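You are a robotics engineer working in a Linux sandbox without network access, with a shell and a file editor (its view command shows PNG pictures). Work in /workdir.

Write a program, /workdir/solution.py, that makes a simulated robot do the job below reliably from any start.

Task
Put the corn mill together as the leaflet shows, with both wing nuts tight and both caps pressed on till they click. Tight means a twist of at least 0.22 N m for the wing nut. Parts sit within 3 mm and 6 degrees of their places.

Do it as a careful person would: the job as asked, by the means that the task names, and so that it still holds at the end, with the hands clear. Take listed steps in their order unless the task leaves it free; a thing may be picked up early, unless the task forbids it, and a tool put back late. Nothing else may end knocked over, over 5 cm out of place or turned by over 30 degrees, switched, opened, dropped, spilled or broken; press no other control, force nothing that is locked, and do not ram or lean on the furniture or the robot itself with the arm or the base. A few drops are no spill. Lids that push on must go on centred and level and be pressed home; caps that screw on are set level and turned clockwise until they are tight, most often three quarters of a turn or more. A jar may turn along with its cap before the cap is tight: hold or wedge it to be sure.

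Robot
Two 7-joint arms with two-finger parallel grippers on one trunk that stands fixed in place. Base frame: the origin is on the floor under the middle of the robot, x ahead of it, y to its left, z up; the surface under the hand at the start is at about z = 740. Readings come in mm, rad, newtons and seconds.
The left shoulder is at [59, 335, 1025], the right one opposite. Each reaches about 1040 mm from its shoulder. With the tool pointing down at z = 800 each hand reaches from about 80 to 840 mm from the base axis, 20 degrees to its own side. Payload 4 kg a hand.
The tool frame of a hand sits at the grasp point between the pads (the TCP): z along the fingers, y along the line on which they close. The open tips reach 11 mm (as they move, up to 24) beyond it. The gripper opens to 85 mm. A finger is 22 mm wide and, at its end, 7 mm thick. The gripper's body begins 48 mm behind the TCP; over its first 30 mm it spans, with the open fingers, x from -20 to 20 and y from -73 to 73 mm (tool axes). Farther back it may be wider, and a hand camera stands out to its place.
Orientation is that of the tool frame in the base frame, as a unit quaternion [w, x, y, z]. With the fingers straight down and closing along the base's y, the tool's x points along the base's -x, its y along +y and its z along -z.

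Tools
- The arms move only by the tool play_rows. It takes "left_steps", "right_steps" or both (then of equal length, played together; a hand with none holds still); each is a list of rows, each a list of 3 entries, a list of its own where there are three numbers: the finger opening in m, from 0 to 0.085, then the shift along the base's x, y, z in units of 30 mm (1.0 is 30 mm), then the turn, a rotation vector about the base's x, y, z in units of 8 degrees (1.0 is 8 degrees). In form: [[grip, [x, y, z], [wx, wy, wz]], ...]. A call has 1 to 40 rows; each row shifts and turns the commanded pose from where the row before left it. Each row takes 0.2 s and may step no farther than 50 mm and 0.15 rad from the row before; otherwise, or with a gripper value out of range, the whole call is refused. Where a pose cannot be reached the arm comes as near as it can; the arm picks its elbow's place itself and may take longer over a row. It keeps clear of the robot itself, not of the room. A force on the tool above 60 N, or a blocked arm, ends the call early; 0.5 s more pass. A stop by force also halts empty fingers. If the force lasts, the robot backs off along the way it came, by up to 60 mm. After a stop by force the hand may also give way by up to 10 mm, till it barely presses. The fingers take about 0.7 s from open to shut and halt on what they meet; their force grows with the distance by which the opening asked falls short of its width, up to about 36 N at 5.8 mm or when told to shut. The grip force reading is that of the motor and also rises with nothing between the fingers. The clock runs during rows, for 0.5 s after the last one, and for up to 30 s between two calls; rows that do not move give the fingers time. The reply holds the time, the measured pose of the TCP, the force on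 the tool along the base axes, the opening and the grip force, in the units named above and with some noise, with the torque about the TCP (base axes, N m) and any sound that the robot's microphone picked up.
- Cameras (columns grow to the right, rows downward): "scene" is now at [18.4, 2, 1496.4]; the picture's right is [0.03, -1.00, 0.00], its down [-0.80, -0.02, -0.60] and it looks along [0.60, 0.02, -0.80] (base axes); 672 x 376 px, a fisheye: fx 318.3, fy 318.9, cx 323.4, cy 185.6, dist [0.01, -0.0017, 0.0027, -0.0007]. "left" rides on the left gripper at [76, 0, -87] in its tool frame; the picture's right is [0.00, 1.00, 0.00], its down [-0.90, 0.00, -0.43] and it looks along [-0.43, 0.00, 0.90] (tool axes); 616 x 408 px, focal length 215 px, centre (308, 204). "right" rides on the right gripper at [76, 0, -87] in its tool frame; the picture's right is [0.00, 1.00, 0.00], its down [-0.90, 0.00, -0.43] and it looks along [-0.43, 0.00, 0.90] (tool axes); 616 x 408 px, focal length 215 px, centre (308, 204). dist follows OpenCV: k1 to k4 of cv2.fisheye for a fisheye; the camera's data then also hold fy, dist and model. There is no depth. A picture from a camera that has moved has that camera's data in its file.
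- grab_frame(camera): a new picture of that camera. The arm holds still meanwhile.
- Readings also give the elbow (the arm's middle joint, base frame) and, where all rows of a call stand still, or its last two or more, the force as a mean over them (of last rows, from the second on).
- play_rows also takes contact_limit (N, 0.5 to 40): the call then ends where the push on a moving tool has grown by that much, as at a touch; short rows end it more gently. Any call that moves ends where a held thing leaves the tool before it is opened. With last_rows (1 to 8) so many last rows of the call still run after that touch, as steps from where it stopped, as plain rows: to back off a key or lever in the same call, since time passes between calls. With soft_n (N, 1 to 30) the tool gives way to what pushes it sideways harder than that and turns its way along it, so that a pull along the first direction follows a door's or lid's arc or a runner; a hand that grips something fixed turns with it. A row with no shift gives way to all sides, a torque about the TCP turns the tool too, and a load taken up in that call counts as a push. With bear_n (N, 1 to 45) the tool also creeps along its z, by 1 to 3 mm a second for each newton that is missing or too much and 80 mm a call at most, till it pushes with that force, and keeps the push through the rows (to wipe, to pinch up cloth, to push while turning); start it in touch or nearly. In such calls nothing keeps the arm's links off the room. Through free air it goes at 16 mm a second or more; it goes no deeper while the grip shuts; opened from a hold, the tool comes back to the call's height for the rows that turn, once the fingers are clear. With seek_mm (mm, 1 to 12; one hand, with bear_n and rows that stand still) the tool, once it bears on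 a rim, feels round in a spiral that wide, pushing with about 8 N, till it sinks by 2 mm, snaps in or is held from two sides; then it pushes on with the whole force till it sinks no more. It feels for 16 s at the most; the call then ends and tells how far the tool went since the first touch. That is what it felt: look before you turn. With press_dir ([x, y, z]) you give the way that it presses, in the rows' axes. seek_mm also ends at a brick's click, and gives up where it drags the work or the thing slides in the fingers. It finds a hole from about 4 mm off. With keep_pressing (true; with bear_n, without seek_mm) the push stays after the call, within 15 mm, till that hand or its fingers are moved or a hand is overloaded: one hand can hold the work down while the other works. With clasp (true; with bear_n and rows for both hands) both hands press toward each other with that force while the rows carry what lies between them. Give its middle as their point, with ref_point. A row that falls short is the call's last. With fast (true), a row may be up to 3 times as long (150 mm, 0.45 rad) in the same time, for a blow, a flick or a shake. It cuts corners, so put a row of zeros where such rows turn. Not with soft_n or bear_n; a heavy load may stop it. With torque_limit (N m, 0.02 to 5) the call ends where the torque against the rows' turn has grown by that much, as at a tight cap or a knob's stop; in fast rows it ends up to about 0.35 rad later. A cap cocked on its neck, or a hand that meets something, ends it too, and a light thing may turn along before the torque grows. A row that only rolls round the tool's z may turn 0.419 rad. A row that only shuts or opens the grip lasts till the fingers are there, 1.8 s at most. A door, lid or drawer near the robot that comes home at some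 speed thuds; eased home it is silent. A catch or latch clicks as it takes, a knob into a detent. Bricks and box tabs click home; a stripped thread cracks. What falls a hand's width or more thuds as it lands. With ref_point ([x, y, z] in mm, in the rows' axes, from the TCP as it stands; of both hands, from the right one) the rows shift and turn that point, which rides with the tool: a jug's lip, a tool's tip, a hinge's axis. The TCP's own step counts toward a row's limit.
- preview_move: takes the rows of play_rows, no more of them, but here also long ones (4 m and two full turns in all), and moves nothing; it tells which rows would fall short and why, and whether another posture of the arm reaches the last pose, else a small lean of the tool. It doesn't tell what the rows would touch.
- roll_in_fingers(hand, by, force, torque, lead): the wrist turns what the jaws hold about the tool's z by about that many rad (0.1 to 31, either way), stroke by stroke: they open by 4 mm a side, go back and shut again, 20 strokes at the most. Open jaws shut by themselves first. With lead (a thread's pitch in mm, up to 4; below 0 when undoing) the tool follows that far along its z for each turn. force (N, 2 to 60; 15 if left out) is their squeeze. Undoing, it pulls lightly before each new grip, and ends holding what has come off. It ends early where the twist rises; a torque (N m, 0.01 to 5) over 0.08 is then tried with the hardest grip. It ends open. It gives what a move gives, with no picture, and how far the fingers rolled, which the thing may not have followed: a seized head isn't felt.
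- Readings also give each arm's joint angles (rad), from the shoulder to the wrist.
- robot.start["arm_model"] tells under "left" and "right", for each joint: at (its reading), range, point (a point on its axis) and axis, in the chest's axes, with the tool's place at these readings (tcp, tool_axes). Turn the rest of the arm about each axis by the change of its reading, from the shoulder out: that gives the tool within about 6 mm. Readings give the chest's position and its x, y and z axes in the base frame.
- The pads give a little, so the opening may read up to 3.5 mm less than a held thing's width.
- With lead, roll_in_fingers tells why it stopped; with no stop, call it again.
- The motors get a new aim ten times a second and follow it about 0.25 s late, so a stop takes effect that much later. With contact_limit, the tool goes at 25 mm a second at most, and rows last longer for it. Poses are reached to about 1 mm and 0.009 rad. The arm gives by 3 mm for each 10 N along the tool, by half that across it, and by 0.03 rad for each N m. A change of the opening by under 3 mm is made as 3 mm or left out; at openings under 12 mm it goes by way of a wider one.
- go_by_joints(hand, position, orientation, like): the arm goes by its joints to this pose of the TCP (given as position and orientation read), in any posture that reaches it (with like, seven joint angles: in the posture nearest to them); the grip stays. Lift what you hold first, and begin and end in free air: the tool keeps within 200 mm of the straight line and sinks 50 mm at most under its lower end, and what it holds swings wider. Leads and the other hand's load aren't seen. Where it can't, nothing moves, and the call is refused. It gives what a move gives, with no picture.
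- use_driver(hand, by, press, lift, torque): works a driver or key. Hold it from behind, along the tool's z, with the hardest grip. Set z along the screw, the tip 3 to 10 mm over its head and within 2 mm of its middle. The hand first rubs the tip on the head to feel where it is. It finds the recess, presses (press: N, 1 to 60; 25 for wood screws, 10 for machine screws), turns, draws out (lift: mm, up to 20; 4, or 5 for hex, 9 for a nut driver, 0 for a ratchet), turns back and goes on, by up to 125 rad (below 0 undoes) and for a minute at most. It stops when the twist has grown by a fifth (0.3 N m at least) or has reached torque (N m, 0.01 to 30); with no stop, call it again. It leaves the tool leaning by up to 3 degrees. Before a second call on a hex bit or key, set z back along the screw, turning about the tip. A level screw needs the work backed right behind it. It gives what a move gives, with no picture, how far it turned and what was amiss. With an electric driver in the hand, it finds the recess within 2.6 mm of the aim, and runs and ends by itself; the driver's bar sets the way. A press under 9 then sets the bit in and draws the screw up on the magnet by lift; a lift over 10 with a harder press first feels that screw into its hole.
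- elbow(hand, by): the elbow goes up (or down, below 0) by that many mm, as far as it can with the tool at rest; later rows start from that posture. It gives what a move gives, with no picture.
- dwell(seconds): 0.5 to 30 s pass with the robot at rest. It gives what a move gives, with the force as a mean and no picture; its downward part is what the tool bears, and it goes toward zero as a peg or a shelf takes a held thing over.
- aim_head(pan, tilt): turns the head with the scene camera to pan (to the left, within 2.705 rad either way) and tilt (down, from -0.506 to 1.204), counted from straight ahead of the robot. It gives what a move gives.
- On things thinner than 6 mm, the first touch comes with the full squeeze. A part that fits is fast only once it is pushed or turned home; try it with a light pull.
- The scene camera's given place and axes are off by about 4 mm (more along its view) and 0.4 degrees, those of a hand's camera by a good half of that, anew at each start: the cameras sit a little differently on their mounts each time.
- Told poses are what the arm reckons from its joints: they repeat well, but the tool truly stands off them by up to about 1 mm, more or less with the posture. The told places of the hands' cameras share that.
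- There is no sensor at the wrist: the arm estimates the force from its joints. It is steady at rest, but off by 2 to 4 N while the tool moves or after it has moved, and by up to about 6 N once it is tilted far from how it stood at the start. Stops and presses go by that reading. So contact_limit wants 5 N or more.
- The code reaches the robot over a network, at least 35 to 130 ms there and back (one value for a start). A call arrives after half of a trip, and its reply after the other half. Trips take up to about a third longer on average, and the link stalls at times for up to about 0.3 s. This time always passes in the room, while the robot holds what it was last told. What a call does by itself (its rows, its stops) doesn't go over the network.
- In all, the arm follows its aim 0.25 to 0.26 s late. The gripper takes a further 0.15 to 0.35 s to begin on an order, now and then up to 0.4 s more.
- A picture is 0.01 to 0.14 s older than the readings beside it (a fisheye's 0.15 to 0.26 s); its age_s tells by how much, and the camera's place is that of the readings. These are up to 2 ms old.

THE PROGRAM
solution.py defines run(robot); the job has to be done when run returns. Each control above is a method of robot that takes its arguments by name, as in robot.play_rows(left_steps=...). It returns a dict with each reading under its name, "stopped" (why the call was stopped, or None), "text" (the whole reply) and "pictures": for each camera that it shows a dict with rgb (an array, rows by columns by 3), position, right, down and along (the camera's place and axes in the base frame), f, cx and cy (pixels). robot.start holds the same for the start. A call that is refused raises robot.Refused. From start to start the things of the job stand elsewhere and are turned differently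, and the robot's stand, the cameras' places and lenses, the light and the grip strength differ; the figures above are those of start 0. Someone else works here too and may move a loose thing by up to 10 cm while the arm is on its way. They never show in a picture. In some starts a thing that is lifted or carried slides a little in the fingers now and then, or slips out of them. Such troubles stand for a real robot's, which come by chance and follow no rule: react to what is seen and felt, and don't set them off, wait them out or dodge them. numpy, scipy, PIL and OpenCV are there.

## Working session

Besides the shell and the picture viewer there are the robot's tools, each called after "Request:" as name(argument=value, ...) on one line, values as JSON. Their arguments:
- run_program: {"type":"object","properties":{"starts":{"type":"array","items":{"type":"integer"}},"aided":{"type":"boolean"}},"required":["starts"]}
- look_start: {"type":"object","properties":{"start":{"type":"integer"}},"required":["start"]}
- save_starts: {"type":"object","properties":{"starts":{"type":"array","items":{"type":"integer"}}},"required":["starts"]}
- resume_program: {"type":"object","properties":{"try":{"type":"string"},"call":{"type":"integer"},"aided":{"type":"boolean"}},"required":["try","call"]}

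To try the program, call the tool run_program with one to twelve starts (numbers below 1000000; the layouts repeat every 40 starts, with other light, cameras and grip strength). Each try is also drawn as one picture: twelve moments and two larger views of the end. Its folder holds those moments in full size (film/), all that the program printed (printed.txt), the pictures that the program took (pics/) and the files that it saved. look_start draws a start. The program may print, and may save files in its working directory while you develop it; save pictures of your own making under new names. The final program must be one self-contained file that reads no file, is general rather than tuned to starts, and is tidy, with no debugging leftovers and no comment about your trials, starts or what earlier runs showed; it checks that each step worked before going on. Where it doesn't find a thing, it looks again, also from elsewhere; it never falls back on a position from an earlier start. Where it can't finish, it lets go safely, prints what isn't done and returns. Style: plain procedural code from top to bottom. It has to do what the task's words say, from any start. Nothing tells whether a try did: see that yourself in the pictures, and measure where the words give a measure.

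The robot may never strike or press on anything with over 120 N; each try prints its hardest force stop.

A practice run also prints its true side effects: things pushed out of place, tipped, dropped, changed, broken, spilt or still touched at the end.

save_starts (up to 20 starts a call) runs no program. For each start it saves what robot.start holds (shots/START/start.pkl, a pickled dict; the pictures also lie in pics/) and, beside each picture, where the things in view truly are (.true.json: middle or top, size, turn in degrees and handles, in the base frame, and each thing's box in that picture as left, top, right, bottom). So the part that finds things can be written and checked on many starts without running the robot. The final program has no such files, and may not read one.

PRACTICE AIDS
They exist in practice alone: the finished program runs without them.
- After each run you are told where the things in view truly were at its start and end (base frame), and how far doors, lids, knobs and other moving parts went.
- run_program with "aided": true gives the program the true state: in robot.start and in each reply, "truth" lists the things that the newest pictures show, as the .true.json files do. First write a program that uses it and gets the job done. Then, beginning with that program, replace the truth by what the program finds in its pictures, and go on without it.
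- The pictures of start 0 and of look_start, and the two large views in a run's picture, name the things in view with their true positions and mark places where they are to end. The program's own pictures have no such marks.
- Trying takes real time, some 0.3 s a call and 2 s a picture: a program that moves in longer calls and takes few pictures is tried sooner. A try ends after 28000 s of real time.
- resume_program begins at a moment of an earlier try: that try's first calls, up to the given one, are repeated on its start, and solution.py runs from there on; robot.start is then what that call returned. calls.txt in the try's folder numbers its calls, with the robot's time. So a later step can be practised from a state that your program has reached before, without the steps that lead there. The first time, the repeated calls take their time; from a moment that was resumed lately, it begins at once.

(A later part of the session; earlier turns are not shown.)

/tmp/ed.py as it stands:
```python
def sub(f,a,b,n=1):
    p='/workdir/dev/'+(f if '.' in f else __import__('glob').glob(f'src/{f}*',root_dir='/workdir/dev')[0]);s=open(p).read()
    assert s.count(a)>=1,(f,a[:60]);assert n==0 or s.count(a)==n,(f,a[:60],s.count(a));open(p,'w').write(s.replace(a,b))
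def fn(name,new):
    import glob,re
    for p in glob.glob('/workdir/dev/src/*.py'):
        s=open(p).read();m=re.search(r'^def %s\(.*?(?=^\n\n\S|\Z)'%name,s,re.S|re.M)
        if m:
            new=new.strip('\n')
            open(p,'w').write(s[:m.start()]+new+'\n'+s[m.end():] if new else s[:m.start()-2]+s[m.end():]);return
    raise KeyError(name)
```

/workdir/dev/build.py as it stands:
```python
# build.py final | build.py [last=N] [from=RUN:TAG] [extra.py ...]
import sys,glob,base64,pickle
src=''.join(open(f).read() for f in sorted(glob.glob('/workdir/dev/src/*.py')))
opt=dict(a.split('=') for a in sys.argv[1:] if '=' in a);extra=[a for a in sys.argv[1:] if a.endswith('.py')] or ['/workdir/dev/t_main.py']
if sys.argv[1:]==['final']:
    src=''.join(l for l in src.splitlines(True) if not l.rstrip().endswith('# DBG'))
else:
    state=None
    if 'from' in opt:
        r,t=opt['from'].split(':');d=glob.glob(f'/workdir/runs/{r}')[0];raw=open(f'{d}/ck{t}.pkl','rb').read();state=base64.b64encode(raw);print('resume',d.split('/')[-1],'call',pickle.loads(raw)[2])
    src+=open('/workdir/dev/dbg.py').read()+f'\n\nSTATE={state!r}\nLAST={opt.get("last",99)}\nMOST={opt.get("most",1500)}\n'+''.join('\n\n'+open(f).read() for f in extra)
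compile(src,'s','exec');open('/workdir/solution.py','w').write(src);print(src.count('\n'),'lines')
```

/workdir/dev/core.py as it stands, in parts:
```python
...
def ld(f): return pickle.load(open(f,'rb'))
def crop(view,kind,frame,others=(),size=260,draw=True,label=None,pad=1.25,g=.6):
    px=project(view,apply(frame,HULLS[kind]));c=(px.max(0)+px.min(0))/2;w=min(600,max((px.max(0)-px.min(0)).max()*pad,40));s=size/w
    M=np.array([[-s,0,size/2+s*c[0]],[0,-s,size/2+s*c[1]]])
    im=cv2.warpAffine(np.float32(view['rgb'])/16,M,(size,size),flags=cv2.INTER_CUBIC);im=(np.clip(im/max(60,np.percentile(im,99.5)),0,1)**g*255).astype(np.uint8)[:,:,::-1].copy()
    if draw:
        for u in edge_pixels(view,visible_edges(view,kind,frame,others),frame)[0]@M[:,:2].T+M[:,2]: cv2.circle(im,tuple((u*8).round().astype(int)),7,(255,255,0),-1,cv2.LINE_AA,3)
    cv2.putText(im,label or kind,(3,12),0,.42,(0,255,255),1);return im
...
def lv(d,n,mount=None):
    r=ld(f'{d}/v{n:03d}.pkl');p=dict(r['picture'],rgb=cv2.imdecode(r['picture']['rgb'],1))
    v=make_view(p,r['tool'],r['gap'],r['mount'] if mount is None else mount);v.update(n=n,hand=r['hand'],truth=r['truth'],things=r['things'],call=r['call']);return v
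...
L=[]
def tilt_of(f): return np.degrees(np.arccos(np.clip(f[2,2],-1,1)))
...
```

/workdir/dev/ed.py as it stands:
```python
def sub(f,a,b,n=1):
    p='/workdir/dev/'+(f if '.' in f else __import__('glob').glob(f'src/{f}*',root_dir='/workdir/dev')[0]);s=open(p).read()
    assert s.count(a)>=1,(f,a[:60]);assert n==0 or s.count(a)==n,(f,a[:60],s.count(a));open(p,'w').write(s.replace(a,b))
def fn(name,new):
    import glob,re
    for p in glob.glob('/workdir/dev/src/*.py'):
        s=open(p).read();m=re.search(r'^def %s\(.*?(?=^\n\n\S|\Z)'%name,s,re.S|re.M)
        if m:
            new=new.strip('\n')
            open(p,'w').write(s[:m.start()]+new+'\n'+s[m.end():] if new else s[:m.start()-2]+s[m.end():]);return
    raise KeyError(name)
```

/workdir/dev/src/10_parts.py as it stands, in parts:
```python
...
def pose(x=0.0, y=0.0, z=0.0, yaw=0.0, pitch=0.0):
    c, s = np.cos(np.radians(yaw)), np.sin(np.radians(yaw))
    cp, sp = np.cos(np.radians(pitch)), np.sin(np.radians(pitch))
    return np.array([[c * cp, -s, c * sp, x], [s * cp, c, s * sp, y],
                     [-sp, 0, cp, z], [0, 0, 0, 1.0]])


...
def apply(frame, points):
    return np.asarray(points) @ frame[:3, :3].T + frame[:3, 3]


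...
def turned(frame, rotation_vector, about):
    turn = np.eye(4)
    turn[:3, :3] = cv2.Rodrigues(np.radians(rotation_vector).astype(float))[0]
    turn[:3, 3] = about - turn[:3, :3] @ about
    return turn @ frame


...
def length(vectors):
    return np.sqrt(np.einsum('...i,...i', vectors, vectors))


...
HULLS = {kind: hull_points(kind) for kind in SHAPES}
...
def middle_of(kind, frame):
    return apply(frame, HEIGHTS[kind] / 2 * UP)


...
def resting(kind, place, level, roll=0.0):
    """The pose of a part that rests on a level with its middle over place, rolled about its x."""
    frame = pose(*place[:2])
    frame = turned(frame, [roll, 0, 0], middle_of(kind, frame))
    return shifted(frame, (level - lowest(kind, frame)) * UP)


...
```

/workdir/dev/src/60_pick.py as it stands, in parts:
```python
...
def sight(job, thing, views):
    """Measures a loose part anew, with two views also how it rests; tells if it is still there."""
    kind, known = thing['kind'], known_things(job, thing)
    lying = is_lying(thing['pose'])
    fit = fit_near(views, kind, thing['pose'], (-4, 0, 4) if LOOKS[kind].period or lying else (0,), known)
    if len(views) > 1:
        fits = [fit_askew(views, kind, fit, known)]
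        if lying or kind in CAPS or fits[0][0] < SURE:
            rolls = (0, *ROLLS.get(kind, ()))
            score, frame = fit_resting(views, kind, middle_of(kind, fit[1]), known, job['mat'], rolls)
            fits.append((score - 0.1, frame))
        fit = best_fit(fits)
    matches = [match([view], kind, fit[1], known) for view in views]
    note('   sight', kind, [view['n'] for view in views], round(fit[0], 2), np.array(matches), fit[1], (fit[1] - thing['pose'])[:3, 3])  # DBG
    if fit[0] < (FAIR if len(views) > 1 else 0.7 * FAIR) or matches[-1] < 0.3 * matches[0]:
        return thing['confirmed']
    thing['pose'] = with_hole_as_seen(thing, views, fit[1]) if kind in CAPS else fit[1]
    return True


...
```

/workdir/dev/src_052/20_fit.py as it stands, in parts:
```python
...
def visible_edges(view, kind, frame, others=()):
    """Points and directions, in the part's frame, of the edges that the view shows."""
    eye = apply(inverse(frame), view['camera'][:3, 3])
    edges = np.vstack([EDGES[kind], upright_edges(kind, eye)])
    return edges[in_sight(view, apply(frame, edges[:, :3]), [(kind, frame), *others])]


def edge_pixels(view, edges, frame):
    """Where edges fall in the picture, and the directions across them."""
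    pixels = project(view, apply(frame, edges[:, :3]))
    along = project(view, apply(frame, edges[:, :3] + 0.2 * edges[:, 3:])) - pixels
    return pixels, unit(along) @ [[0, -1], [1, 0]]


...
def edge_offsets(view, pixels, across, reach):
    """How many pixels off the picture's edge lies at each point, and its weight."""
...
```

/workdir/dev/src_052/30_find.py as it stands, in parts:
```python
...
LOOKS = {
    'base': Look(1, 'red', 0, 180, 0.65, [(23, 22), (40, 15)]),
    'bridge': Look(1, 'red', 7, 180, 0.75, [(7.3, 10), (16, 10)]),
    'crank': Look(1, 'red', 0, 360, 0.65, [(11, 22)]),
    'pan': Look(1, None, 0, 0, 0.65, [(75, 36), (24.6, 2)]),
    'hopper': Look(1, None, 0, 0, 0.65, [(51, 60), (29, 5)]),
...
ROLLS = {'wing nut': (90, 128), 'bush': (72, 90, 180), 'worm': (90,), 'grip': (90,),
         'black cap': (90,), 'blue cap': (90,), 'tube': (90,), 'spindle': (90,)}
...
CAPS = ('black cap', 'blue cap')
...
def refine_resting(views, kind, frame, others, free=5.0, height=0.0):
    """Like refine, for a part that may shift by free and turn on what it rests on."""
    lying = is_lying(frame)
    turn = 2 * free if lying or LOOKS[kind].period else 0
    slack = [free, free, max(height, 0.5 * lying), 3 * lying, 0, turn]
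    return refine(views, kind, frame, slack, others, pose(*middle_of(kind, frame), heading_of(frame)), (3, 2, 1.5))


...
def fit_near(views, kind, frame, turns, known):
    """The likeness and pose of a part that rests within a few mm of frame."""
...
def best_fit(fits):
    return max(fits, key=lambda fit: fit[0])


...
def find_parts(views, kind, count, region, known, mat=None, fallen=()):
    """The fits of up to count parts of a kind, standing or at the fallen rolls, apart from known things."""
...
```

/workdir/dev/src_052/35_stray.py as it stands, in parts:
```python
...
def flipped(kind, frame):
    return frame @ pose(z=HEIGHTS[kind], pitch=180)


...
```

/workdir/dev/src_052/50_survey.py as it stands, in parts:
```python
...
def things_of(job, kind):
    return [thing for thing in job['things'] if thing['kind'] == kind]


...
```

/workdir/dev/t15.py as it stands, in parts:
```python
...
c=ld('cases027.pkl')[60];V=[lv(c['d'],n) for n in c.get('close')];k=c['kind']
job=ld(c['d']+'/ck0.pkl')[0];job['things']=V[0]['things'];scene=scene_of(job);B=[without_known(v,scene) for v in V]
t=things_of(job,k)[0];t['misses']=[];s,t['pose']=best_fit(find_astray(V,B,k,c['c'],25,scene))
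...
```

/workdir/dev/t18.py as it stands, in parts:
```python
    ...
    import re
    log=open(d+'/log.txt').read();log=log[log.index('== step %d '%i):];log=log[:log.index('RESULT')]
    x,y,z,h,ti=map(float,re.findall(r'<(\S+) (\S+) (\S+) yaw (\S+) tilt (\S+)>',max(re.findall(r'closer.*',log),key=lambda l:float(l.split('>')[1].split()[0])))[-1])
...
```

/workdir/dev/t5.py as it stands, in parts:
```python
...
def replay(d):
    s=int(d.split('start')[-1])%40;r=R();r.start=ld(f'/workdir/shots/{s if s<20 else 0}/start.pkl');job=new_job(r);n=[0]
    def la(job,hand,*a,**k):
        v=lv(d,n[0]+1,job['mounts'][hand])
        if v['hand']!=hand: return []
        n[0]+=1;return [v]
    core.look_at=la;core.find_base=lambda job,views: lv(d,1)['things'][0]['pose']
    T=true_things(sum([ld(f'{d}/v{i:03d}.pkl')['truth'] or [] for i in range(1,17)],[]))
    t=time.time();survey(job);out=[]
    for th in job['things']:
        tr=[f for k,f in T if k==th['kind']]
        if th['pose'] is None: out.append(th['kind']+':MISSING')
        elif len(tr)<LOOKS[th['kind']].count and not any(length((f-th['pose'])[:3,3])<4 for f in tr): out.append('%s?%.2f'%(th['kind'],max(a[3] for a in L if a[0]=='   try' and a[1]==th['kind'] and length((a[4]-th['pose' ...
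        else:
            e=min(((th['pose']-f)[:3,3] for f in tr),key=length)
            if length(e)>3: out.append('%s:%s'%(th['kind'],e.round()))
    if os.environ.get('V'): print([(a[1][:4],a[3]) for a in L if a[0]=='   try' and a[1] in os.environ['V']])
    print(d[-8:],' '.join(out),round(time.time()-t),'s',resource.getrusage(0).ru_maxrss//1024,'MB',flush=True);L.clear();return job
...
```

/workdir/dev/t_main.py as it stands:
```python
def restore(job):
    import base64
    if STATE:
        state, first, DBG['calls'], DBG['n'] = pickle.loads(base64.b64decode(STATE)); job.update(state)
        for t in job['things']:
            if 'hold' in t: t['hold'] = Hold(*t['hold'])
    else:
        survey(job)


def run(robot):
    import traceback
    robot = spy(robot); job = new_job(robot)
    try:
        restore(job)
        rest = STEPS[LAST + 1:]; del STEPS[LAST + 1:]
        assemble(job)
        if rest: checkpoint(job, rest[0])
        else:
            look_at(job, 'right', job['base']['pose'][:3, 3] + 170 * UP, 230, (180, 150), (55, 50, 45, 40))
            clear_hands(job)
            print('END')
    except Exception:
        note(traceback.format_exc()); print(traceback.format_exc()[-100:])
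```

```bash
cd /workdir/dev; cat > a_.py <<'E'
import sys
exec(open('core.py').read())
import re
k=sys.argv[1]
def snug(V,f,s):
    o=[]
    for v in V:
        e=visible_edges(v,k,f)
        if len(e):
            off,w=edge_offsets(v,*edge_pixels(v,e,f),2);o.append(w*np.exp(-(off/s)**2))
    return np.concatenate(o).mean()
for d in sorted(glob.glob('/workdir/runs/0[345]*_start*')):
    if not os.path.exists(d+'/log.txt'): continue
    log=open(d+'/log.txt').read()
    for m in re.finditer(r'sight '+k+r' \[(\d+), (\d+)\] .*?<(\S+) (\S+) (\S+) yaw (\S+) tilt (\S+)>',log):
        ns=[int(m[1]),int(m[2])];p=[float(x) for x in m.groups()[2:]]
        V=[lv(d,n) for n in ns if os.path.exists(f'{d}/v{n:03d}.pkl')]
        if len(V)<2: continue
        f=pose(*p[:4])@turned(np.eye(4),[p[4],0,0],np.zeros(3)) if 60<p[4]<120 else pose(*p[:3])
        place=middle_of(k,f); level=740 if p[2]<749 or (p[4]>170 and p[2]<760) or (60<p[4]<120 and p[2]<752) else 750
        u=fit_near(V,k,resting(k,place,level),(0,),[]); l=fit_near(V,k,resting(k,place,level,90),range(0,360,15),[])
        h=refine_resting(V,k,flipped(k,u[1]),[]);l2=refine_resting(V,k,l[1],[])
        print(os.path.basename(d).replace('_start','_'),ns[0],level,int(p[4]),'like %.2f %.2f'%(u[0],l[0]),'snug %.2f %.2f %.2f'%(snug(V,u[1],.6),snug(V,h,.6),snug(V,l2,.6)),'d %.2f %.2f'%(u[0]-l[0],snug(V,u[1],.6)-snug(V,l2,.6)),flush=True)
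E
(timeout 570 python3 a_.py 'black cap' > /tmp/old.txt &  timeout 570 python3 a_.py 'blue cap' > /tmp/new.txt; wait); wc -l /tmp/old.txt /tmp/new.txt; awk '$NF<0.15 || $(NF-1)<0.18' /tmp/old.txt; echo;  awk '$NF<0.05 || $(NF-1)<0.12' /tmp/new.txt
```

```text
   95 /tmp/old.txt
   86 /tmp/new.txt
  181 total
035_97 312 750 0 like 0.55 0.48 snug 0.42 0.36 0.33 d 0.07 0.09
038_84 474 750 0 like 0.69 0.55 snug 0.41 0.39 0.20 d 0.14 0.21
038_84 476 750 0 like 0.67 0.53 snug 0.39 0.32 0.23 d 0.14 0.16
045_122 167 750 0 like 0.92 0.80 snug 0.63 0.47 0.40 d 0.12 0.23
045_130 194 750 84 like 0.80 1.08 snug 0.38 0.19 0.74 d -0.28 -0.37
045_136 150 740 176 like 0.96 0.94 snug 0.52 0.43 0.43 d 0.01 0.09
045_136 154 750 87 like 0.87 1.09 snug 0.32 0.23 0.77 d -0.23 -0.46
045_22 201 740 177 like 0.58 0.50 snug 0.25 0.16 0.32 d 0.08 -0.07
045_22 228 740 177 like 0.66 0.56 snug 0.28 0.19 0.29 d 0.10 -0.01
045_22 232 750 88 like 0.64 1.11 snug 0.23 0.23 0.72 d -0.46 -0.49
045_25 150 740 180 like 0.79 0.99 snug 0.39 0.28 0.54 d -0.20 -0.15
045_25 152 740 177 like 0.78 0.76 snug 0.29 0.31 0.46 d 0.02 -0.17
045_25 163 750 88 like 0.76 1.03 snug 0.37 0.26 0.63 d -0.27 -0.26
045_25 165 750 89 like 0.92 1.21 snug 0.36 0.27 0.80 d -0.29 -0.44
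046_25 161 740 0 like 0.84 0.88 snug 0.47 0.36 0.53 d -0.04 -0.06
046_25 164 740 0 like 0.87 0.99 snug 0.37 0.29 0.55 d -0.11 -0.18
046_25 190 740 95 like 0.80 1.01 snug 0.34 0.29 0.57 d -0.21 -0.23
048_164 228 750 0 like 0.91 0.68 snug 0.44 0.36 0.36 d 0.24 0.08
049_32 184 740 177 like 0.47 0.47 snug 0.15 0.23 0.21 d -0.00 -0.06
049_32 192 740 179 like 0.45 0.48 snug 0.12 0.22 0.23 d -0.03 -0.12
049_32 196 750 89 like 0.89 1.21 snug 0.34 0.25 0.83 d -0.32 -0.49
049_33 149 740 178 like 0.45 0.49 snug 0.18 0.22 0.23 d -0.04 -0.04
049_33 176 740 176 like 0.53 0.51 snug 0.18 0.21 0.25 d 0.02 -0.07
049_33 180 750 87 like 0.88 1.21 snug 0.35 0.25 0.81 d -0.33 -0.46
049_33 192 750 0 like 0.90 0.68 snug 0.54 0.53 0.42 d 0.21 0.12
049_36 168 750 0 like 1.01 0.84 snug 0.73 0.48 0.40 d 0.17 0.33
051_38 151 750 0 like 0.91 0.77 snug 0.66 0.51 0.43 d 0.14 0.22
051_72 151 740 178 like 0.41 0.42 snug 0.19 0.12 0.22 d -0.00 -0.03
051_72 162 740 176 like 0.50 0.48 snug 0.20 0.21 0.27 d 0.02 -0.07
051_72 166 750 87 like 0.79 1.14 snug 0.30 0.22 0.74 d -0.35 -0.44
053_25 150 740 0 like 0.76 0.83 snug 0.29 0.25 0.42 d -0.07 -0.13
053_25 154 750 89 like 0.69 1.09 snug 0.30 0.39 0.77 d -0.40 -0.47
053_25 156 750 89 like 0.77 1.10 snug 0.21 0.22 0.77 d -0.34 -0.56
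054_25 150 740 0 like 0.75 0.75 snug 0.32 0.28 0.49 d 0.00 -0.17
054_25 152 740 0 like 0.91 0.98 snug 0.38 0.39 0.54 d -0.08 -0.16
054_25 156 750 12 like 0.72 1.04 snug 0.27 0.32 0.64 d -0.32 -0.38
054_25 158 750 1 like 0.96 1.09 snug 0.30 0.29 0.68 d -0.13 -0.38
054_25 160 750 90 like 0.81 1.06 snug 0.24 0.28 0.61 d -0.25 -0.37
054_25 162 750 88 like 0.88 1.20 snug 0.27 0.27 0.77 d -0.32 -0.50

035_83 278 750 87 like 0.74 0.95 snug 0.25 0.28 0.54 d -0.21 -0.29
035_88 200 750 0 like 0.90 0.65 snug 0.41 0.51 0.37 d 0.26 0.04
035_88 222 750 7 like 0.27 0.47 snug 0.21 0.18 0.32 d -0.19 -0.11
035_98 208 750 90 like 0.59 0.88 snug 0.21 0.26 0.46 d -0.30 -0.25
035_98 211 750 89 like 0.56 0.83 snug 0.19 0.32 0.47 d -0.27 -0.28
035_98 214 750 89 like 0.50 0.84 snug 0.18 0.35 0.48 d -0.33 -0.30
035_98 217 750 89 like 0.49 0.86 snug 0.32 0.32 0.48 d -0.37 -0.16
035_98 220 750 90 like 0.49 0.83 snug 0.20 0.29 0.48 d -0.34 -0.28
035_98 223 750 89 like 0.50 0.83 snug 0.17 0.34 0.47 d -0.33 -0.30
035_98 226 750 89 like 0.45 0.83 snug 0.29 0.27 0.45 d -0.38 -0.17
035_98 232 750 89 like 0.47 0.87 snug 0.28 0.35 0.47 d -0.40 -0.19
035_98 235 750 89 like 0.61 0.82 snug 0.27 0.20 0.46 d -0.21 -0.19
035_98 238 750 89 like 0.46 0.81 snug 0.19 0.33 0.45 d -0.35 -0.26
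035_98 241 750 89 like 0.45 0.79 snug 0.18 0.29 0.43 d -0.34 -0.25
035_98 244 750 90 like 0.53 0.83 snug 0.18 0.32 0.45 d -0.30 -0.27
035_98 247 750 89 like 0.45 0.81 snug 0.27 0.30 0.47 d -0.37 -0.20
035_98 250 750 90 like 0.47 0.80 snug 0.28 0.32 0.40 d -0.33 -0.12
045_134 191 750 0 like 0.97 0.82 snug 0.37 0.57 0.37 d 0.15 -0.01
045_135 166 750 0 like 0.93 0.68 snug 0.35 0.57 0.35 d 0.25 0.00
045_23 175 740 90 like 0.55 0.74 snug 0.28 0.23 0.45 d -0.19 -0.17
045_23 177 740 90 like 0.55 0.69 snug 0.29 0.17 0.45 d -0.14 -0.16
048_161 179 740 0 like 1.05 0.45 snug 0.28 0.45 0.29 d 0.60 -0.02
048_163 188 750 0 like 0.59 0.76 snug 0.27 0.22 0.27 d -0.17 -0.00
048_163 191 750 96 like 0.46 0.72 snug 0.16 0.22 0.36 d -0.26 -0.20
048_163 193 750 101 like 0.18 0.79 snug 0.16 0.25 0.54 d -0.61 -0.38
048_163 197 750 0 like 0.71 0.92 snug 0.23 0.37 0.56 d -0.21 -0.33
048_163 199 750 0 like 0.51 0.79 snug 0.21 0.24 0.44 d -0.29 -0.22
048_163 202 750 0 like 0.62 0.88 snug 0.18 0.33 0.58 d -0.26 -0.39
048_163 220 750 0 like 0.63 0.86 snug 0.23 0.27 0.58 d -0.23 -0.35
048_163 258 750 87 like 0.66 1.02 snug 0.18 0.23 0.55 d -0.36 -0.36
048_168 176 750 0 like 1.06 0.81 snug 0.48 0.60 0.45 d 0.24 0.03
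048_172 167 750 0 like 0.73 0.63 snug 0.36 0.27 0.32 d 0.10 0.03
049_36 185 740 0 like 0.67 0.58 snug 0.32 0.43 0.30 d 0.09 0.02
051_203 190 750 89 like 0.70 0.95 snug 0.38 0.30 0.60 d -0.25 -0.22
051_203 192 750 87 like 0.63 0.96 snug 0.33 0.28 0.62 d -0.32 -0.28
051_211 166 750 0 like 0.90 0.73 snug 0.41 0.43 0.37 d 0.17 0.04
051_218 171 750 0 like 1.13 0.67 snug 0.40 0.35 0.39 d 0.45 0.02
051_223 179 740 90 like 0.69 0.81 snug 0.35 0.15 0.47 d -0.12 -0.12
051_38 168 750 0 like 0.95 0.74 snug 0.42 0.58 0.42 d 0.21 -0.01
```

```bash
cd /workdir/dev; cat > b_.py <<'E'
from ed import *
sub('60', '''    """Measures a loose part anew, with two views also how it rests; tells if it is still there."""
''', '''    """Measures a loose part anew, with two views also how it rests; tells if it is still there.

    A cap on its side looks much like an upright one, so in doubt it counts as lying.
    """
''')
sub('60', "            fits.append((score - 0.1, frame))\n        fit = best_fit(fits)", "            fits.append((score + (0.03 if kind in CAPS and not lying else -0.1), frame))\n        fit = best_fit(fits)")
E
python3 b_.py
cat > a_.py <<'E'
import sys
exec(open('core.py').read().replace('/src/','/'+sys.argv[1]+'/'))
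import re
for d in sorted(glob.glob('/workdir/runs/0[345]*_start*')):
    if not os.path.exists(d+'/log.txt'): continue
    log=open(d+'/log.txt').read()
    for m in re.finditer(r'seek (black cap) .*\n(?:.*(?:try|on guide).*\n)*? +closer \[([\d, ]+)\] \S+ <(\S+) (\S+) (\S+) yaw (\S+) tilt (\S+)>',log):
        k=m[1];V=[lv(d,int(n)) for n in m[2].split(',')];p=[float(x) for x in m.groups()[2:]]
        level=740 if p[2]<749 or (p[4]>170 and p[2]<760) else 750
        place=np.array(p[:3])
        u=fit_near(V,k,resting(k,place,level),(0,),[]); l=fit_near(V,k,resting(k,place,level,90),range(0,360,15),[])
        print(os.path.basename(d),m[2],p,'%.2f t%.0f  %.2f'%(u[0],tilt_of(u[1]),l[0]))
E
(timeout 560 python3 a_.py src_052 > /tmp/old.txt &  timeout 560 python3 a_.py src > /tmp/new.txt; wait); cat /tmp/old.txt; echo; cat /tmp/new.txt
```

```text
035_start83 210, 211, 212 [633.9, 53.1, 750.0, 0.0, 0.0] 0.11 t0  0.26
035_start83 228, 229, 230 [360.0, 162.9, 750.1, 91.4, 89.5] 0.20 t0  0.22
035_start83 240, 241, 242 [557.6, -318.9, 760.3, 74.7, 91.4] 0.30 t0  0.36
035_start83 246, 247, 248 [357.6, 359.1, 740.0, 0.0, 0.0] 0.28 t0  0.40
035_start83 252, 253, 254 [377.7, -243.0, 749.8, 93.1, 89.7] 0.09 t0  0.22
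035_start92 249, 250, 251 [392.4, -234.0, 750.0, 0.0, 0.0] 0.77 t0  0.45
035_start97 317, 318, 319 [444.5, -351.8, 750.0, 0.0, 0.0] 0.89 t0  0.49
045_start130 186, 187, 188 [434.6, -189.3, 765.0, 180.0, 180.0] 0.87 t180  0.47
045_start21 162, 163, 164 [536.6, -120.6, 750.0, 0.0, 0.0] 1.18 t0  0.55
045_start22 206, 207, 208 [284.4, -269.6, 755.0, 180.0, 180.0] 0.69 t179  0.39
045_start22 221, 222, 223 [638.7, -12.6, 755.0, 180.0, 180.0] 0.10 t180  0.29
045_start25 160, 161, 162 [373.4, -23.2, 750.0, 0.0, 0.0] 0.80 t0  0.79
046_start25 170, 171, 172 [673.0, -48.6, 750.3, 117.2, 91.7] 0.59 t179  0.42
049_start32 189, 190, 191 [242.2, -239.9, 756.2, -179.0, 179.5] 0.76 t180  0.44
049_start33 154, 155, 156 [232.8, -191.4, 755.2, 179.5, 179.2] 0.52 t179  0.38
049_start33 189, 190, 191 [335.4, 14.8, 750.0, 0.0, 0.0] 0.84 t0  0.50
049_start36 165, 166, 167 [642.5, -226.3, 750.0, 0.0, 0.0] 0.99 t0  0.50
051_start72 156, 157, 158 [241.7, -239.6, 756.2, -179.9, 179.9] 0.71 t180  0.38

035_start83 210, 211, 212 [633.9, 53.1, 750.0, 0.0, 0.0] 0.09 t0  0.27
035_start83 228, 229, 230 [360.0, 162.9, 750.1, 91.4, 89.5] 0.22 t0  0.16
035_start83 240, 241, 242 [557.6, -318.9, 760.3, 74.7, 91.4] 0.35 t0  0.27
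035_start83 246, 247, 248 [357.6, 359.1, 740.0, 0.0, 0.0] 0.31 t0  0.41
035_start83 252, 253, 254 [377.7, -243.0, 749.8, 93.1, 89.7] 0.12 t0  0.08
035_start92 249, 250, 251 [392.4, -234.0, 750.0, 0.0, 0.0] 0.93 t0  0.54
035_start97 317, 318, 319 [444.5, -351.8, 750.0, 0.0, 0.0] 1.07 t0  0.56
045_start130 186, 187, 188 [434.6, -189.3, 765.0, 180.0, 180.0] 0.84 t179  0.53
045_start21 162, 163, 164 [536.6, -120.6, 750.0, 0.0, 0.0] 1.21 t0  0.80
045_start22 206, 207, 208 [284.4, -269.6, 755.0, 180.0, 180.0] 0.72 t179  0.50
045_start22 221, 222, 223 [638.7, -12.6, 755.0, 180.0, 180.0] 0.12 t180  0.35
045_start25 160, 161, 162 [373.4, -23.2, 750.0, 0.0, 0.0] 0.83 t0  1.02
046_start25 170, 171, 172 [673.0, -48.6, 750.3, 117.2, 91.7] 0.53 t180  0.51
049_start32 189, 190, 191 [242.2, -239.9, 756.2, -179.0, 179.5] 0.82 t179  0.59
049_start33 154, 155, 156 [232.8, -191.4, 755.2, 179.5, 179.2] 0.55 t180  0.46
049_start33 189, 190, 191 [335.4, 14.8, 750.0, 0.0, 0.0] 1.01 t0  0.62
049_start36 165, 166, 167 [642.5, -226.3, 750.0, 0.0, 0.0] 1.17 t0  0.58
051_start72 156, 157, 158 [241.7, -239.6, 756.2, -179.9, 179.9] 0.80 t180  0.54
```

```bash
cd /workdir/dev; cat > a_.py <<'E'
import sys
exec(open('core.py').read())
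k='black cap'
ds=[d for d in sorted(glob.glob('/workdir/runs/0[345]*_start*')) if os.path.exists(d+'/ck0.pkl') and os.path.exists(d+'/v003.pkl')]
for d in ds[int(sys.argv[1])::2]:
    job,_,_,n=ld(d+'/ck0.pkl')
    rs=[(i,ld(f'{d}/v{i:03d}.pkl')['hand']) for i in range(n+1) if os.path.exists(f'{d}/v{i:03d}.pkl')]
    V=[lv(d,i,job['mounts'][h]) for i,h in rs]
    order=list(LOOKS); known=[(t['kind'],t['pose']) for t in job['things'] if order.index(t['kind'])<order.index(k) and t['pose'] is not None]
    outline = apply(job['mat'], HULLS['mat'])[:, :2]
    region = (*(outline.min(0) - 90), *(outline.max(0) + 90))
    L.clear(); fits=find_parts(V,k,1,region,known,job['mat'],ROLLS[k]); old=things_of(job,k)[0]['pose']
    print(os.path.basename(d),[(round(s,2),int(tilt_of(f)),None if old is None else (round(length((middle_of(k,f)-middle_of(k,old))),1),int(tilt_of(old)))) for s,f in fits],[l[3] for l in L if l[0]=='   try'],flush=True)
E
(timeout 560 python3 a_.py 0 > /tmp/old.txt &  timeout 560 python3 a_.py 1 > /tmp/new.txt; wait); cat /tmp/old.txt /tmp/new.txt | sed 's/np.float64//g; s/np.float32//g; s/[()]//g; s/_start/_/' | sort
```

```text
035_81 [1.22, 0, 0.5, 0] [1.22]
035_83 [1.21, 0, 0.4, 0] [1.21]
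035_84 [1.18, 0, 0.3, 0] [1.18]
035_88 [1.21, 0, 0.3, 0] [1.21]
035_90 [1.11, 0, 0.3, 0] [1.11]
035_92 [1.19, 0, 0.3, 0] [1.19]
035_94 [1.22, 0, 0.7, 0] [1.22]
035_95 [1.19, 0, 1.1, 0] [1.19]
035_97 [1.19, 0, 0.2, 0] [1.19]
035_98 [1.22, 0, 0.6, 0] [1.22]
045_122 [1.22, 0, 0.1, 0] [1.22]
045_130 [1.12, 0, 0.4, 0] [1.12]
045_133 [1.22, 0, 0.2, 0] [1.22]
045_134 [1.21, 0, 0.9, 0] [1.21]
045_135 [1.2, 0, 0.9, 0] [1.2]
045_136 [1.08, 178, 2.0, 180] [1.08]
045_20 [1.2, 0, 0.2, 0] [1.2]
045_21 [1.23, 0, 0.1, 0] [1.23]
045_22 [0.91, 179, 1.5, 180] [0.91]
045_23 [1.16, 0, 0.3, 0] [1.16]
045_24 [1.23, 0, 0.2, 0] [1.23]
045_25 [1.04, 0, 1.9, 0] [1.04]
048_160 [1.22, 0, 0.3, 0] [1.22]
048_161 [1.19, 0, 0.3, 0] [1.19]
048_163 [1.22, 0, 0.1, 0] [1.22]
048_164 [1.16, 0, 0.5, 0] [1.16]
048_165 [1.22, 0, 0.5, 0] [1.22]
048_166 [1.21, 0, 0.4, 0] [1.21]
048_167 [1.2, 0, 0.1, 0] [1.2]
048_168 [1.23, 0, 0.2, 0] [1.23]
048_169 [1.23, 0, 0.2, 0] [1.23]
048_171 [1.18, 0, 0.3, 0] [1.18]
048_172 [1.19, 0, 0.3, 0] [1.19]
048_181 [1.22, 0, 0.2, 0] [1.22]
049_26 [1.1, 0, 0.4, 0] [1.1]
049_27 [1.2, 0, 0.1, 0] [1.2]
049_28 [1.18, 0, 0.2, 0] [1.18]
049_29 [1.17, 0, 0.6, 0] [1.17]
049_30 [1.22, 0, 0.4, 0] [1.22]
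049_31 [1.17, 0, 0.2, 0] [1.17]
049_32 [0.75, 179, 1.0, 179] [0.75, 0.07, 0.03, 0.32, 0.4, 0.2, 0.38, 0.66, 0.34, 0.77, 0.3, 0.52]
049_33 [0.85, 179, 1.1, 179] [0.85, 0.32, 0.03, 0.59, 0.05, 0.03, 0.26, 0.13, 0.52, 0.21, 0.11, 0.2]
049_34 [1.21, 0, 0.1, 0] [1.21]
049_35 [1.17, 0, 0.9, 0] [1.17]
049_36 [1.12, 0, 0.3, 0] [1.12]
049_37 [1.19, 0, 0.7, 0] [1.19]
051_200 [1.23, 0, 0.2, 0] [1.23]
051_203 [1.21, 0, 0.1, 0] [1.21]
051_205 [1.21, 0, 0.4, 0] [1.21]
051_206 [1.19, 0, 0.5, 0] [1.19]
051_211 [1.22, 0, 0.2, 0] [1.22]
051_218 [1.22, 0, 0.6, 0] [1.22]
051_223 [1.17, 0, 0.8, 0] [1.17]
051_38 [1.24, 0, 0.3, 0] [1.24]
051_39 [1.18, 0, 0.1, 0] [1.18]
051_66 [1.13, 0, 0.4, 0] [1.13]
051_67 [1.11, 0, 0.2, 0] [1.11]
051_72 [0.83, 179, 1.0, 179] [0.83, 0.25, 0.36, 0.04, 0.25, 0.14, 0.17, 0.38, 0.32, 0.1, 0.42, 0.38]
```

```bash
cd /workdir/dev && python3 build.py final; cp ../solution.py /tmp/final.py; python3 lint.py; wc ../solution.py; grep -n "DBG\|open(\|imwrite\|truth\|pickle" ../solution.py | head
```

```text
2740 lines
[]
lose_load UNDEFINED {'Trouble'}
look_round UNDEFINED {'Trouble'}
find_base UNDEFINED {'Trouble'}
look_over UNDEFINED {'Trouble'}
seek_again UNDEFINED {'Trouble'}
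set_down UNDEFINED {'Trouble'}
rearrange UNDEFINED {'Trouble'}
easiest_spin UNDEFINED {'Trouble'}
bring_over UNDEFINED {'Trouble'}
slide_on UNDEFINED {'Trouble'}
leave_on_seat UNDEFINED {'Trouble'}
easiest_slant UNDEFINED {'Trouble'}
screw_down UNDEFINED {'Trouble'}
screw_down long 34
press_on UNDEFINED {'Trouble'}
snap_on UNDEFINED {'Trouble'}
level_crank UNDEFINED {'Trouble'}
fetch UNDEFINED {'Trouble'}
assemble UNDEFINED {'Trouble'}
clear_hands UNDEFINED {'Trouble'}
run UNDEFINED {'Trouble'}
[] ['s\n\ndef pose(x=0.0, y=0.0, z=0.0, yaw=0.0, pitch=0.0):', 's\n\ndef rod(radius, z0, z1, x=0.0, top=None):', 'e\ndef body_points(kind):', 's\n\ndef packed(image):', 'd\n\ndef things_of(job, kind):']
['        trial = turned(frame, turn * UP, middle_of(kind, frame))', '        edges = [visible_edges(view, kind, trial, others) for view in views]', '        scores = sum(edge_scores(view, shown, trial, shifts, blur) for view, shown in zip(views, edges))', '            best = (scores.max(), shifted(trial, shifts[scores.argmax()]))', '    costs = [min(strain(arm, trial), 50) + trial[2, 3] / 30', "             + max(0, 25 - clearance(cloud, trial, gap, job['loads'][hand])) ** 2 / 5 for trial in tools]", '    trials = [best_lean(views, shifted(frame, -slide * UP), tip, others, line) for slide in range(20, 28, 2)]', "    return max(trials, key=lambda trial: match(views, 'spindle', trial, others))", "            print(f'Trying again: {trouble}.')", "        print(f'The hands are not clear: {trouble}.')", "        print('The mill is together, both wing nuts are tight and both caps have clicked.')", '        print(f"Stopped: {trouble}. Not done: {\', \'.join(step.kind for step in STEPS[job[\'done\']:])}.")']
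  2740  16939 128457 ../solution.py
```

```bash
cd /workdir/dev && diff -r src_052 src
```

```text
diff -r src_052/10_parts.py src/10_parts.py
89a90,94
> def dome(radius, z0, z1):
>     """Half an ellipsoid; for all but its outline it counts as a cone."""
>     return dict(rod(radius, z0, z1, top=radius / 3), dome=True)
> 
> 
146c151
<     'black cap': [rod(10.1, 0, 15)],
---
>     'black cap': [rod(10, 0, 13.2), dome(10, 13.2, 16)],
204c209
<         if shape['z'][0] <= z <= shape['z'][1]:
---
>         if shape['z'][0] <= z <= shape['z'][1] and 'dome' not in shape:
211a217,226
> def dome_outline(shape, eye):
>     (radius, _), (z0, z1) = shape['r'], shape['z']
>     scale, angles = np.array([radius, radius, z1 - z0]), np.linspace(0, np.pi, 18)[:, None]
>     eye = (eye - z0 * UP) / scale
>     side = unit(np.cross(UP, eye))
>     outward = np.cos(angles) * side + np.sin(angles) * unit(np.cross(eye, side))
>     points = eye / (eye @ eye) + np.sqrt(max(1 - 1 / (eye @ eye), 0)) * outward
>     return np.c_[z0 * UP + scale * points, unit(scale * np.cross(eye, outward))][points[:, 2] > 0]
> 
> 
213,214c228,229
<     """Corners and flanks of the part's solids, as seen from eye in its frame."""
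<     found = [np.zeros((0, 6))]
---
>     """Corners, flanks and domes of the part's solids, as seen from eye in its frame."""
>     found = [np.zeros((0, 6)), *(dome_outline(solid, eye) for solid in SOLIDS[kind] if 'dome' in solid)]
diff -r src_052/60_pick.py src/60_pick.py
215c215,218
<     """Measures a loose part anew, with two views also how it rests; tells if it is still there."""
---
>     """Measures a loose part anew, with two views also how it rests; tells if it is still there.
> 
>     A cap on its side looks much like an upright one, so in doubt it counts as lying.
>     """
221c224
<         if lying or fits[0][0] < SURE:
---
>         if lying or kind in CAPS or fits[0][0] < SURE:
224c227
<             fits.append((score - 0.1, frame))
---
>             fits.append((score + (0.03 if kind in CAPS and not lying else -0.1), frame))
diff -r src_052/90_job.py src/90_job.py
9c9,13
<     """The cost and grasp for bringing a part to its seat; most fallen parts have to be laid out first."""
---
>     """The cost and grasp for bringing a part to its seat.
> 
>     Most fallen parts have to be laid out first. So has a black cap beside the mat,
>     since only on the bright mat does it show plainly how it rests.
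>     """
11c15,16
<     if lying and step.kind in (*SMALL, 'crank') or flat and step.kind == 'washer':
---
>     dim = step.kind == 'black cap' and thing['pose'][2, 3] < MAT - 4
>     if dim or lying and step.kind in (*SMALL, 'crank') or flat and step.kind == 'washer':
```

```bash
cd /workdir/dev && grep -n "trial" src/*.py; grep -n "\bvariant\b\|\bvariants\b" src/*.py | head; cat build.py
```

```text
src/20_fit.py:189:        trial = turned(frame, turn * UP, middle_of(kind, frame))
src/20_fit.py:190:        edges = [visible_edges(view, kind, trial, others) for view in views]
src/20_fit.py:192:        scores = sum(edge_scores(view, shown, trial, shifts, blur) for view, shown in zip(views, edges))
src/20_fit.py:195:            best = (scores.max(), shifted(trial, shifts[scores.argmax()]))
src/60_pick.py:242:    costs = [min(strain(arm, trial), 50) + trial[2, 3] / 30
src/60_pick.py:243:             + max(0, 25 - clearance(cloud, trial, gap, job['loads'][hand])) ** 2 / 5 for trial in tools]
src/70_fit_on.py:163:    trials = [best_lean(views, shifted(frame, -slide * UP), tip, others, line) for slide in range(20, 28, 2)]
src/70_fit_on.py:164:    return max(trials, key=lambda trial: match(views, 'spindle', trial, others))
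# build.py final | build.py [last=N] [from=RUN:TAG] [extra.py ...]
import sys,glob,base64,pickle
src=''.join(open(f).read() for f in sorted(glob.glob('/workdir/dev/src/*.py')))
opt=dict(a.split('=') for a in sys.argv[1:] if '=' in a);extra=[a for a in sys.argv[1:] if a.endswith('.py')] or ['/workdir/dev/t_main.py']
if sys.argv[1:]==['final']:
    src=''.join(l for l in src.splitlines(True) if not l.rstrip().endswith('# DBG'))
else:
    state=None
    if 'from' in opt:
        r,t=opt['from'].split(':');d=glob.glob(f'/workdir/runs/{r}')[0];raw=open(f'{d}/ck{t}.pkl','rb').read();state=base64.b64encode(raw);print('resume',d.split('/')[-1],'call',pickle.loads(raw)[2])
    src+=open('/workdir/dev/dbg.py').read()+f'\n\nSTATE={state!r}\nLAST={opt.get("last",99)}\nMOST={opt.get("most",1500)}\n'+''.join('\n\n'+open(f).read() for f in extra)
compile(src,'s','exec');open('/workdir/solution.py','w').write(src);print(src.count('\n'),'lines')
```

```bash
cd /workdir/dev && sed -i 's/\btrials\b/variants/g; s/\btrial\b/variant/g' src/20_fit.py src/60_pick.py src/70_fit_on.py && python3 build.py final && rm -rf src_055 && cp -r src src_055 && awk 'length>120' ../solution.py; sed -n 1,40p ../solution.py; tail -60 ../solution.py
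```

```text
2740 lines
"""Puts the corn mill together in the leaflet's order.

Every part has a small solid model. The models' edges are fitted to the pictures
of the hand cameras to find a part, to see how it sits in the fingers and to see
that it is home. Lengths are mm, angles degrees, poses 4 x 4 matrices.
"""
import collections
import functools
import itertools
import re

import cv2
import numpy as np
from scipy.spatial.transform import Rotation

cv2.setNumThreads(1)

TABLE, MAT = 740.0, 750.0
UP = np.array([0.0, 0.0, 1.0])


# ---------------------------------------------------------------- poses

def pose(x=0.0, y=0.0, z=0.0, yaw=0.0, pitch=0.0):
    c, s = np.cos(np.radians(yaw)), np.sin(np.radians(yaw))
    cp, sp = np.cos(np.radians(pitch)), np.sin(np.radians(pitch))
    return np.array([[c * cp, -s, c * sp, x], [s * cp, c, s * sp, y],
                     [-sp, 0, cp, z], [0, 0, 0, 1.0]])


def inverse(frame):
    return np.linalg.inv(frame)


def apply(frame, points):
    return np.asarray(points) @ frame[:3, :3].T + frame[:3, 3]


def shifted(frame, by):
    return pose(*by) @ frame
    thing = job['placed'][-1]
    kind, scene = thing['kind'], scene_of(job, thing)
    views = views_of(job, middle_of(kind, thing['pose']), 180)
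    bare = [without_known(view, scene) for view in views]
    if views and fit_on_guide(views, bare, kind, shifted(thing['pose'], -8 * UP), scene[2:])[0] < FAIR - 0.1:
        lose_sight(job['placed'].pop())


def do_step(job):
    """Does the next step, or what is left of it."""
    step = STEPS[job['done']]
    empty_hands(job)
    if len(job['placed']) > job['done'] and step.kind != 'crank':
        check_last_part(job)
    if len(job['placed']) == job['done']:
        place_part(job, step)
    if step.kind == 'wing nut':
        screw_down(job, job['placed'][-1])
    elif step.kind in CAPS:
        snap_on(job, job['placed'][-1])
    if step.kind in ('crank', 'blue cap'):
        swing_crank(job)
    if step.kind == 'blue cap':
        level_crank(job)
    job['done'] += 1


def assemble(job):
    """Goes through the steps, with new tries after a mishap."""
    mishaps = collections.Counter()
    while job['done'] < len(STEPS):
        try:
            do_step(job)
        except Trouble as trouble:
            mishaps[job['done']] += 1
            if mishaps[job['done']] > MOST_MISHAPS:
                raise
            print(f'Trying again: {trouble}.')


def clear_hands(job):
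    """Sets down what is still held and takes both hands away from the work."""
    try:
        empty_hands(job)
        for hand in SIDES:
            if job['arms'][hand]['rest'] is not None:
                park(job, hand)
    except (Trouble, job['robot'].Refused) as trouble:
        print(f'The hands are not clear: {trouble}.')


def run(robot):
    job = new_job(robot)
    try:
        survey(job)
        assemble(job)
        print('The mill is together, both wing nuts are tight and both caps have clicked.')
    except (Trouble, robot.Refused) as trouble:
        print(f"Stopped: {trouble}. Not done: {', '.join(step.kind for step in STEPS[job['done']:])}.")
    clear_hands(job)
```

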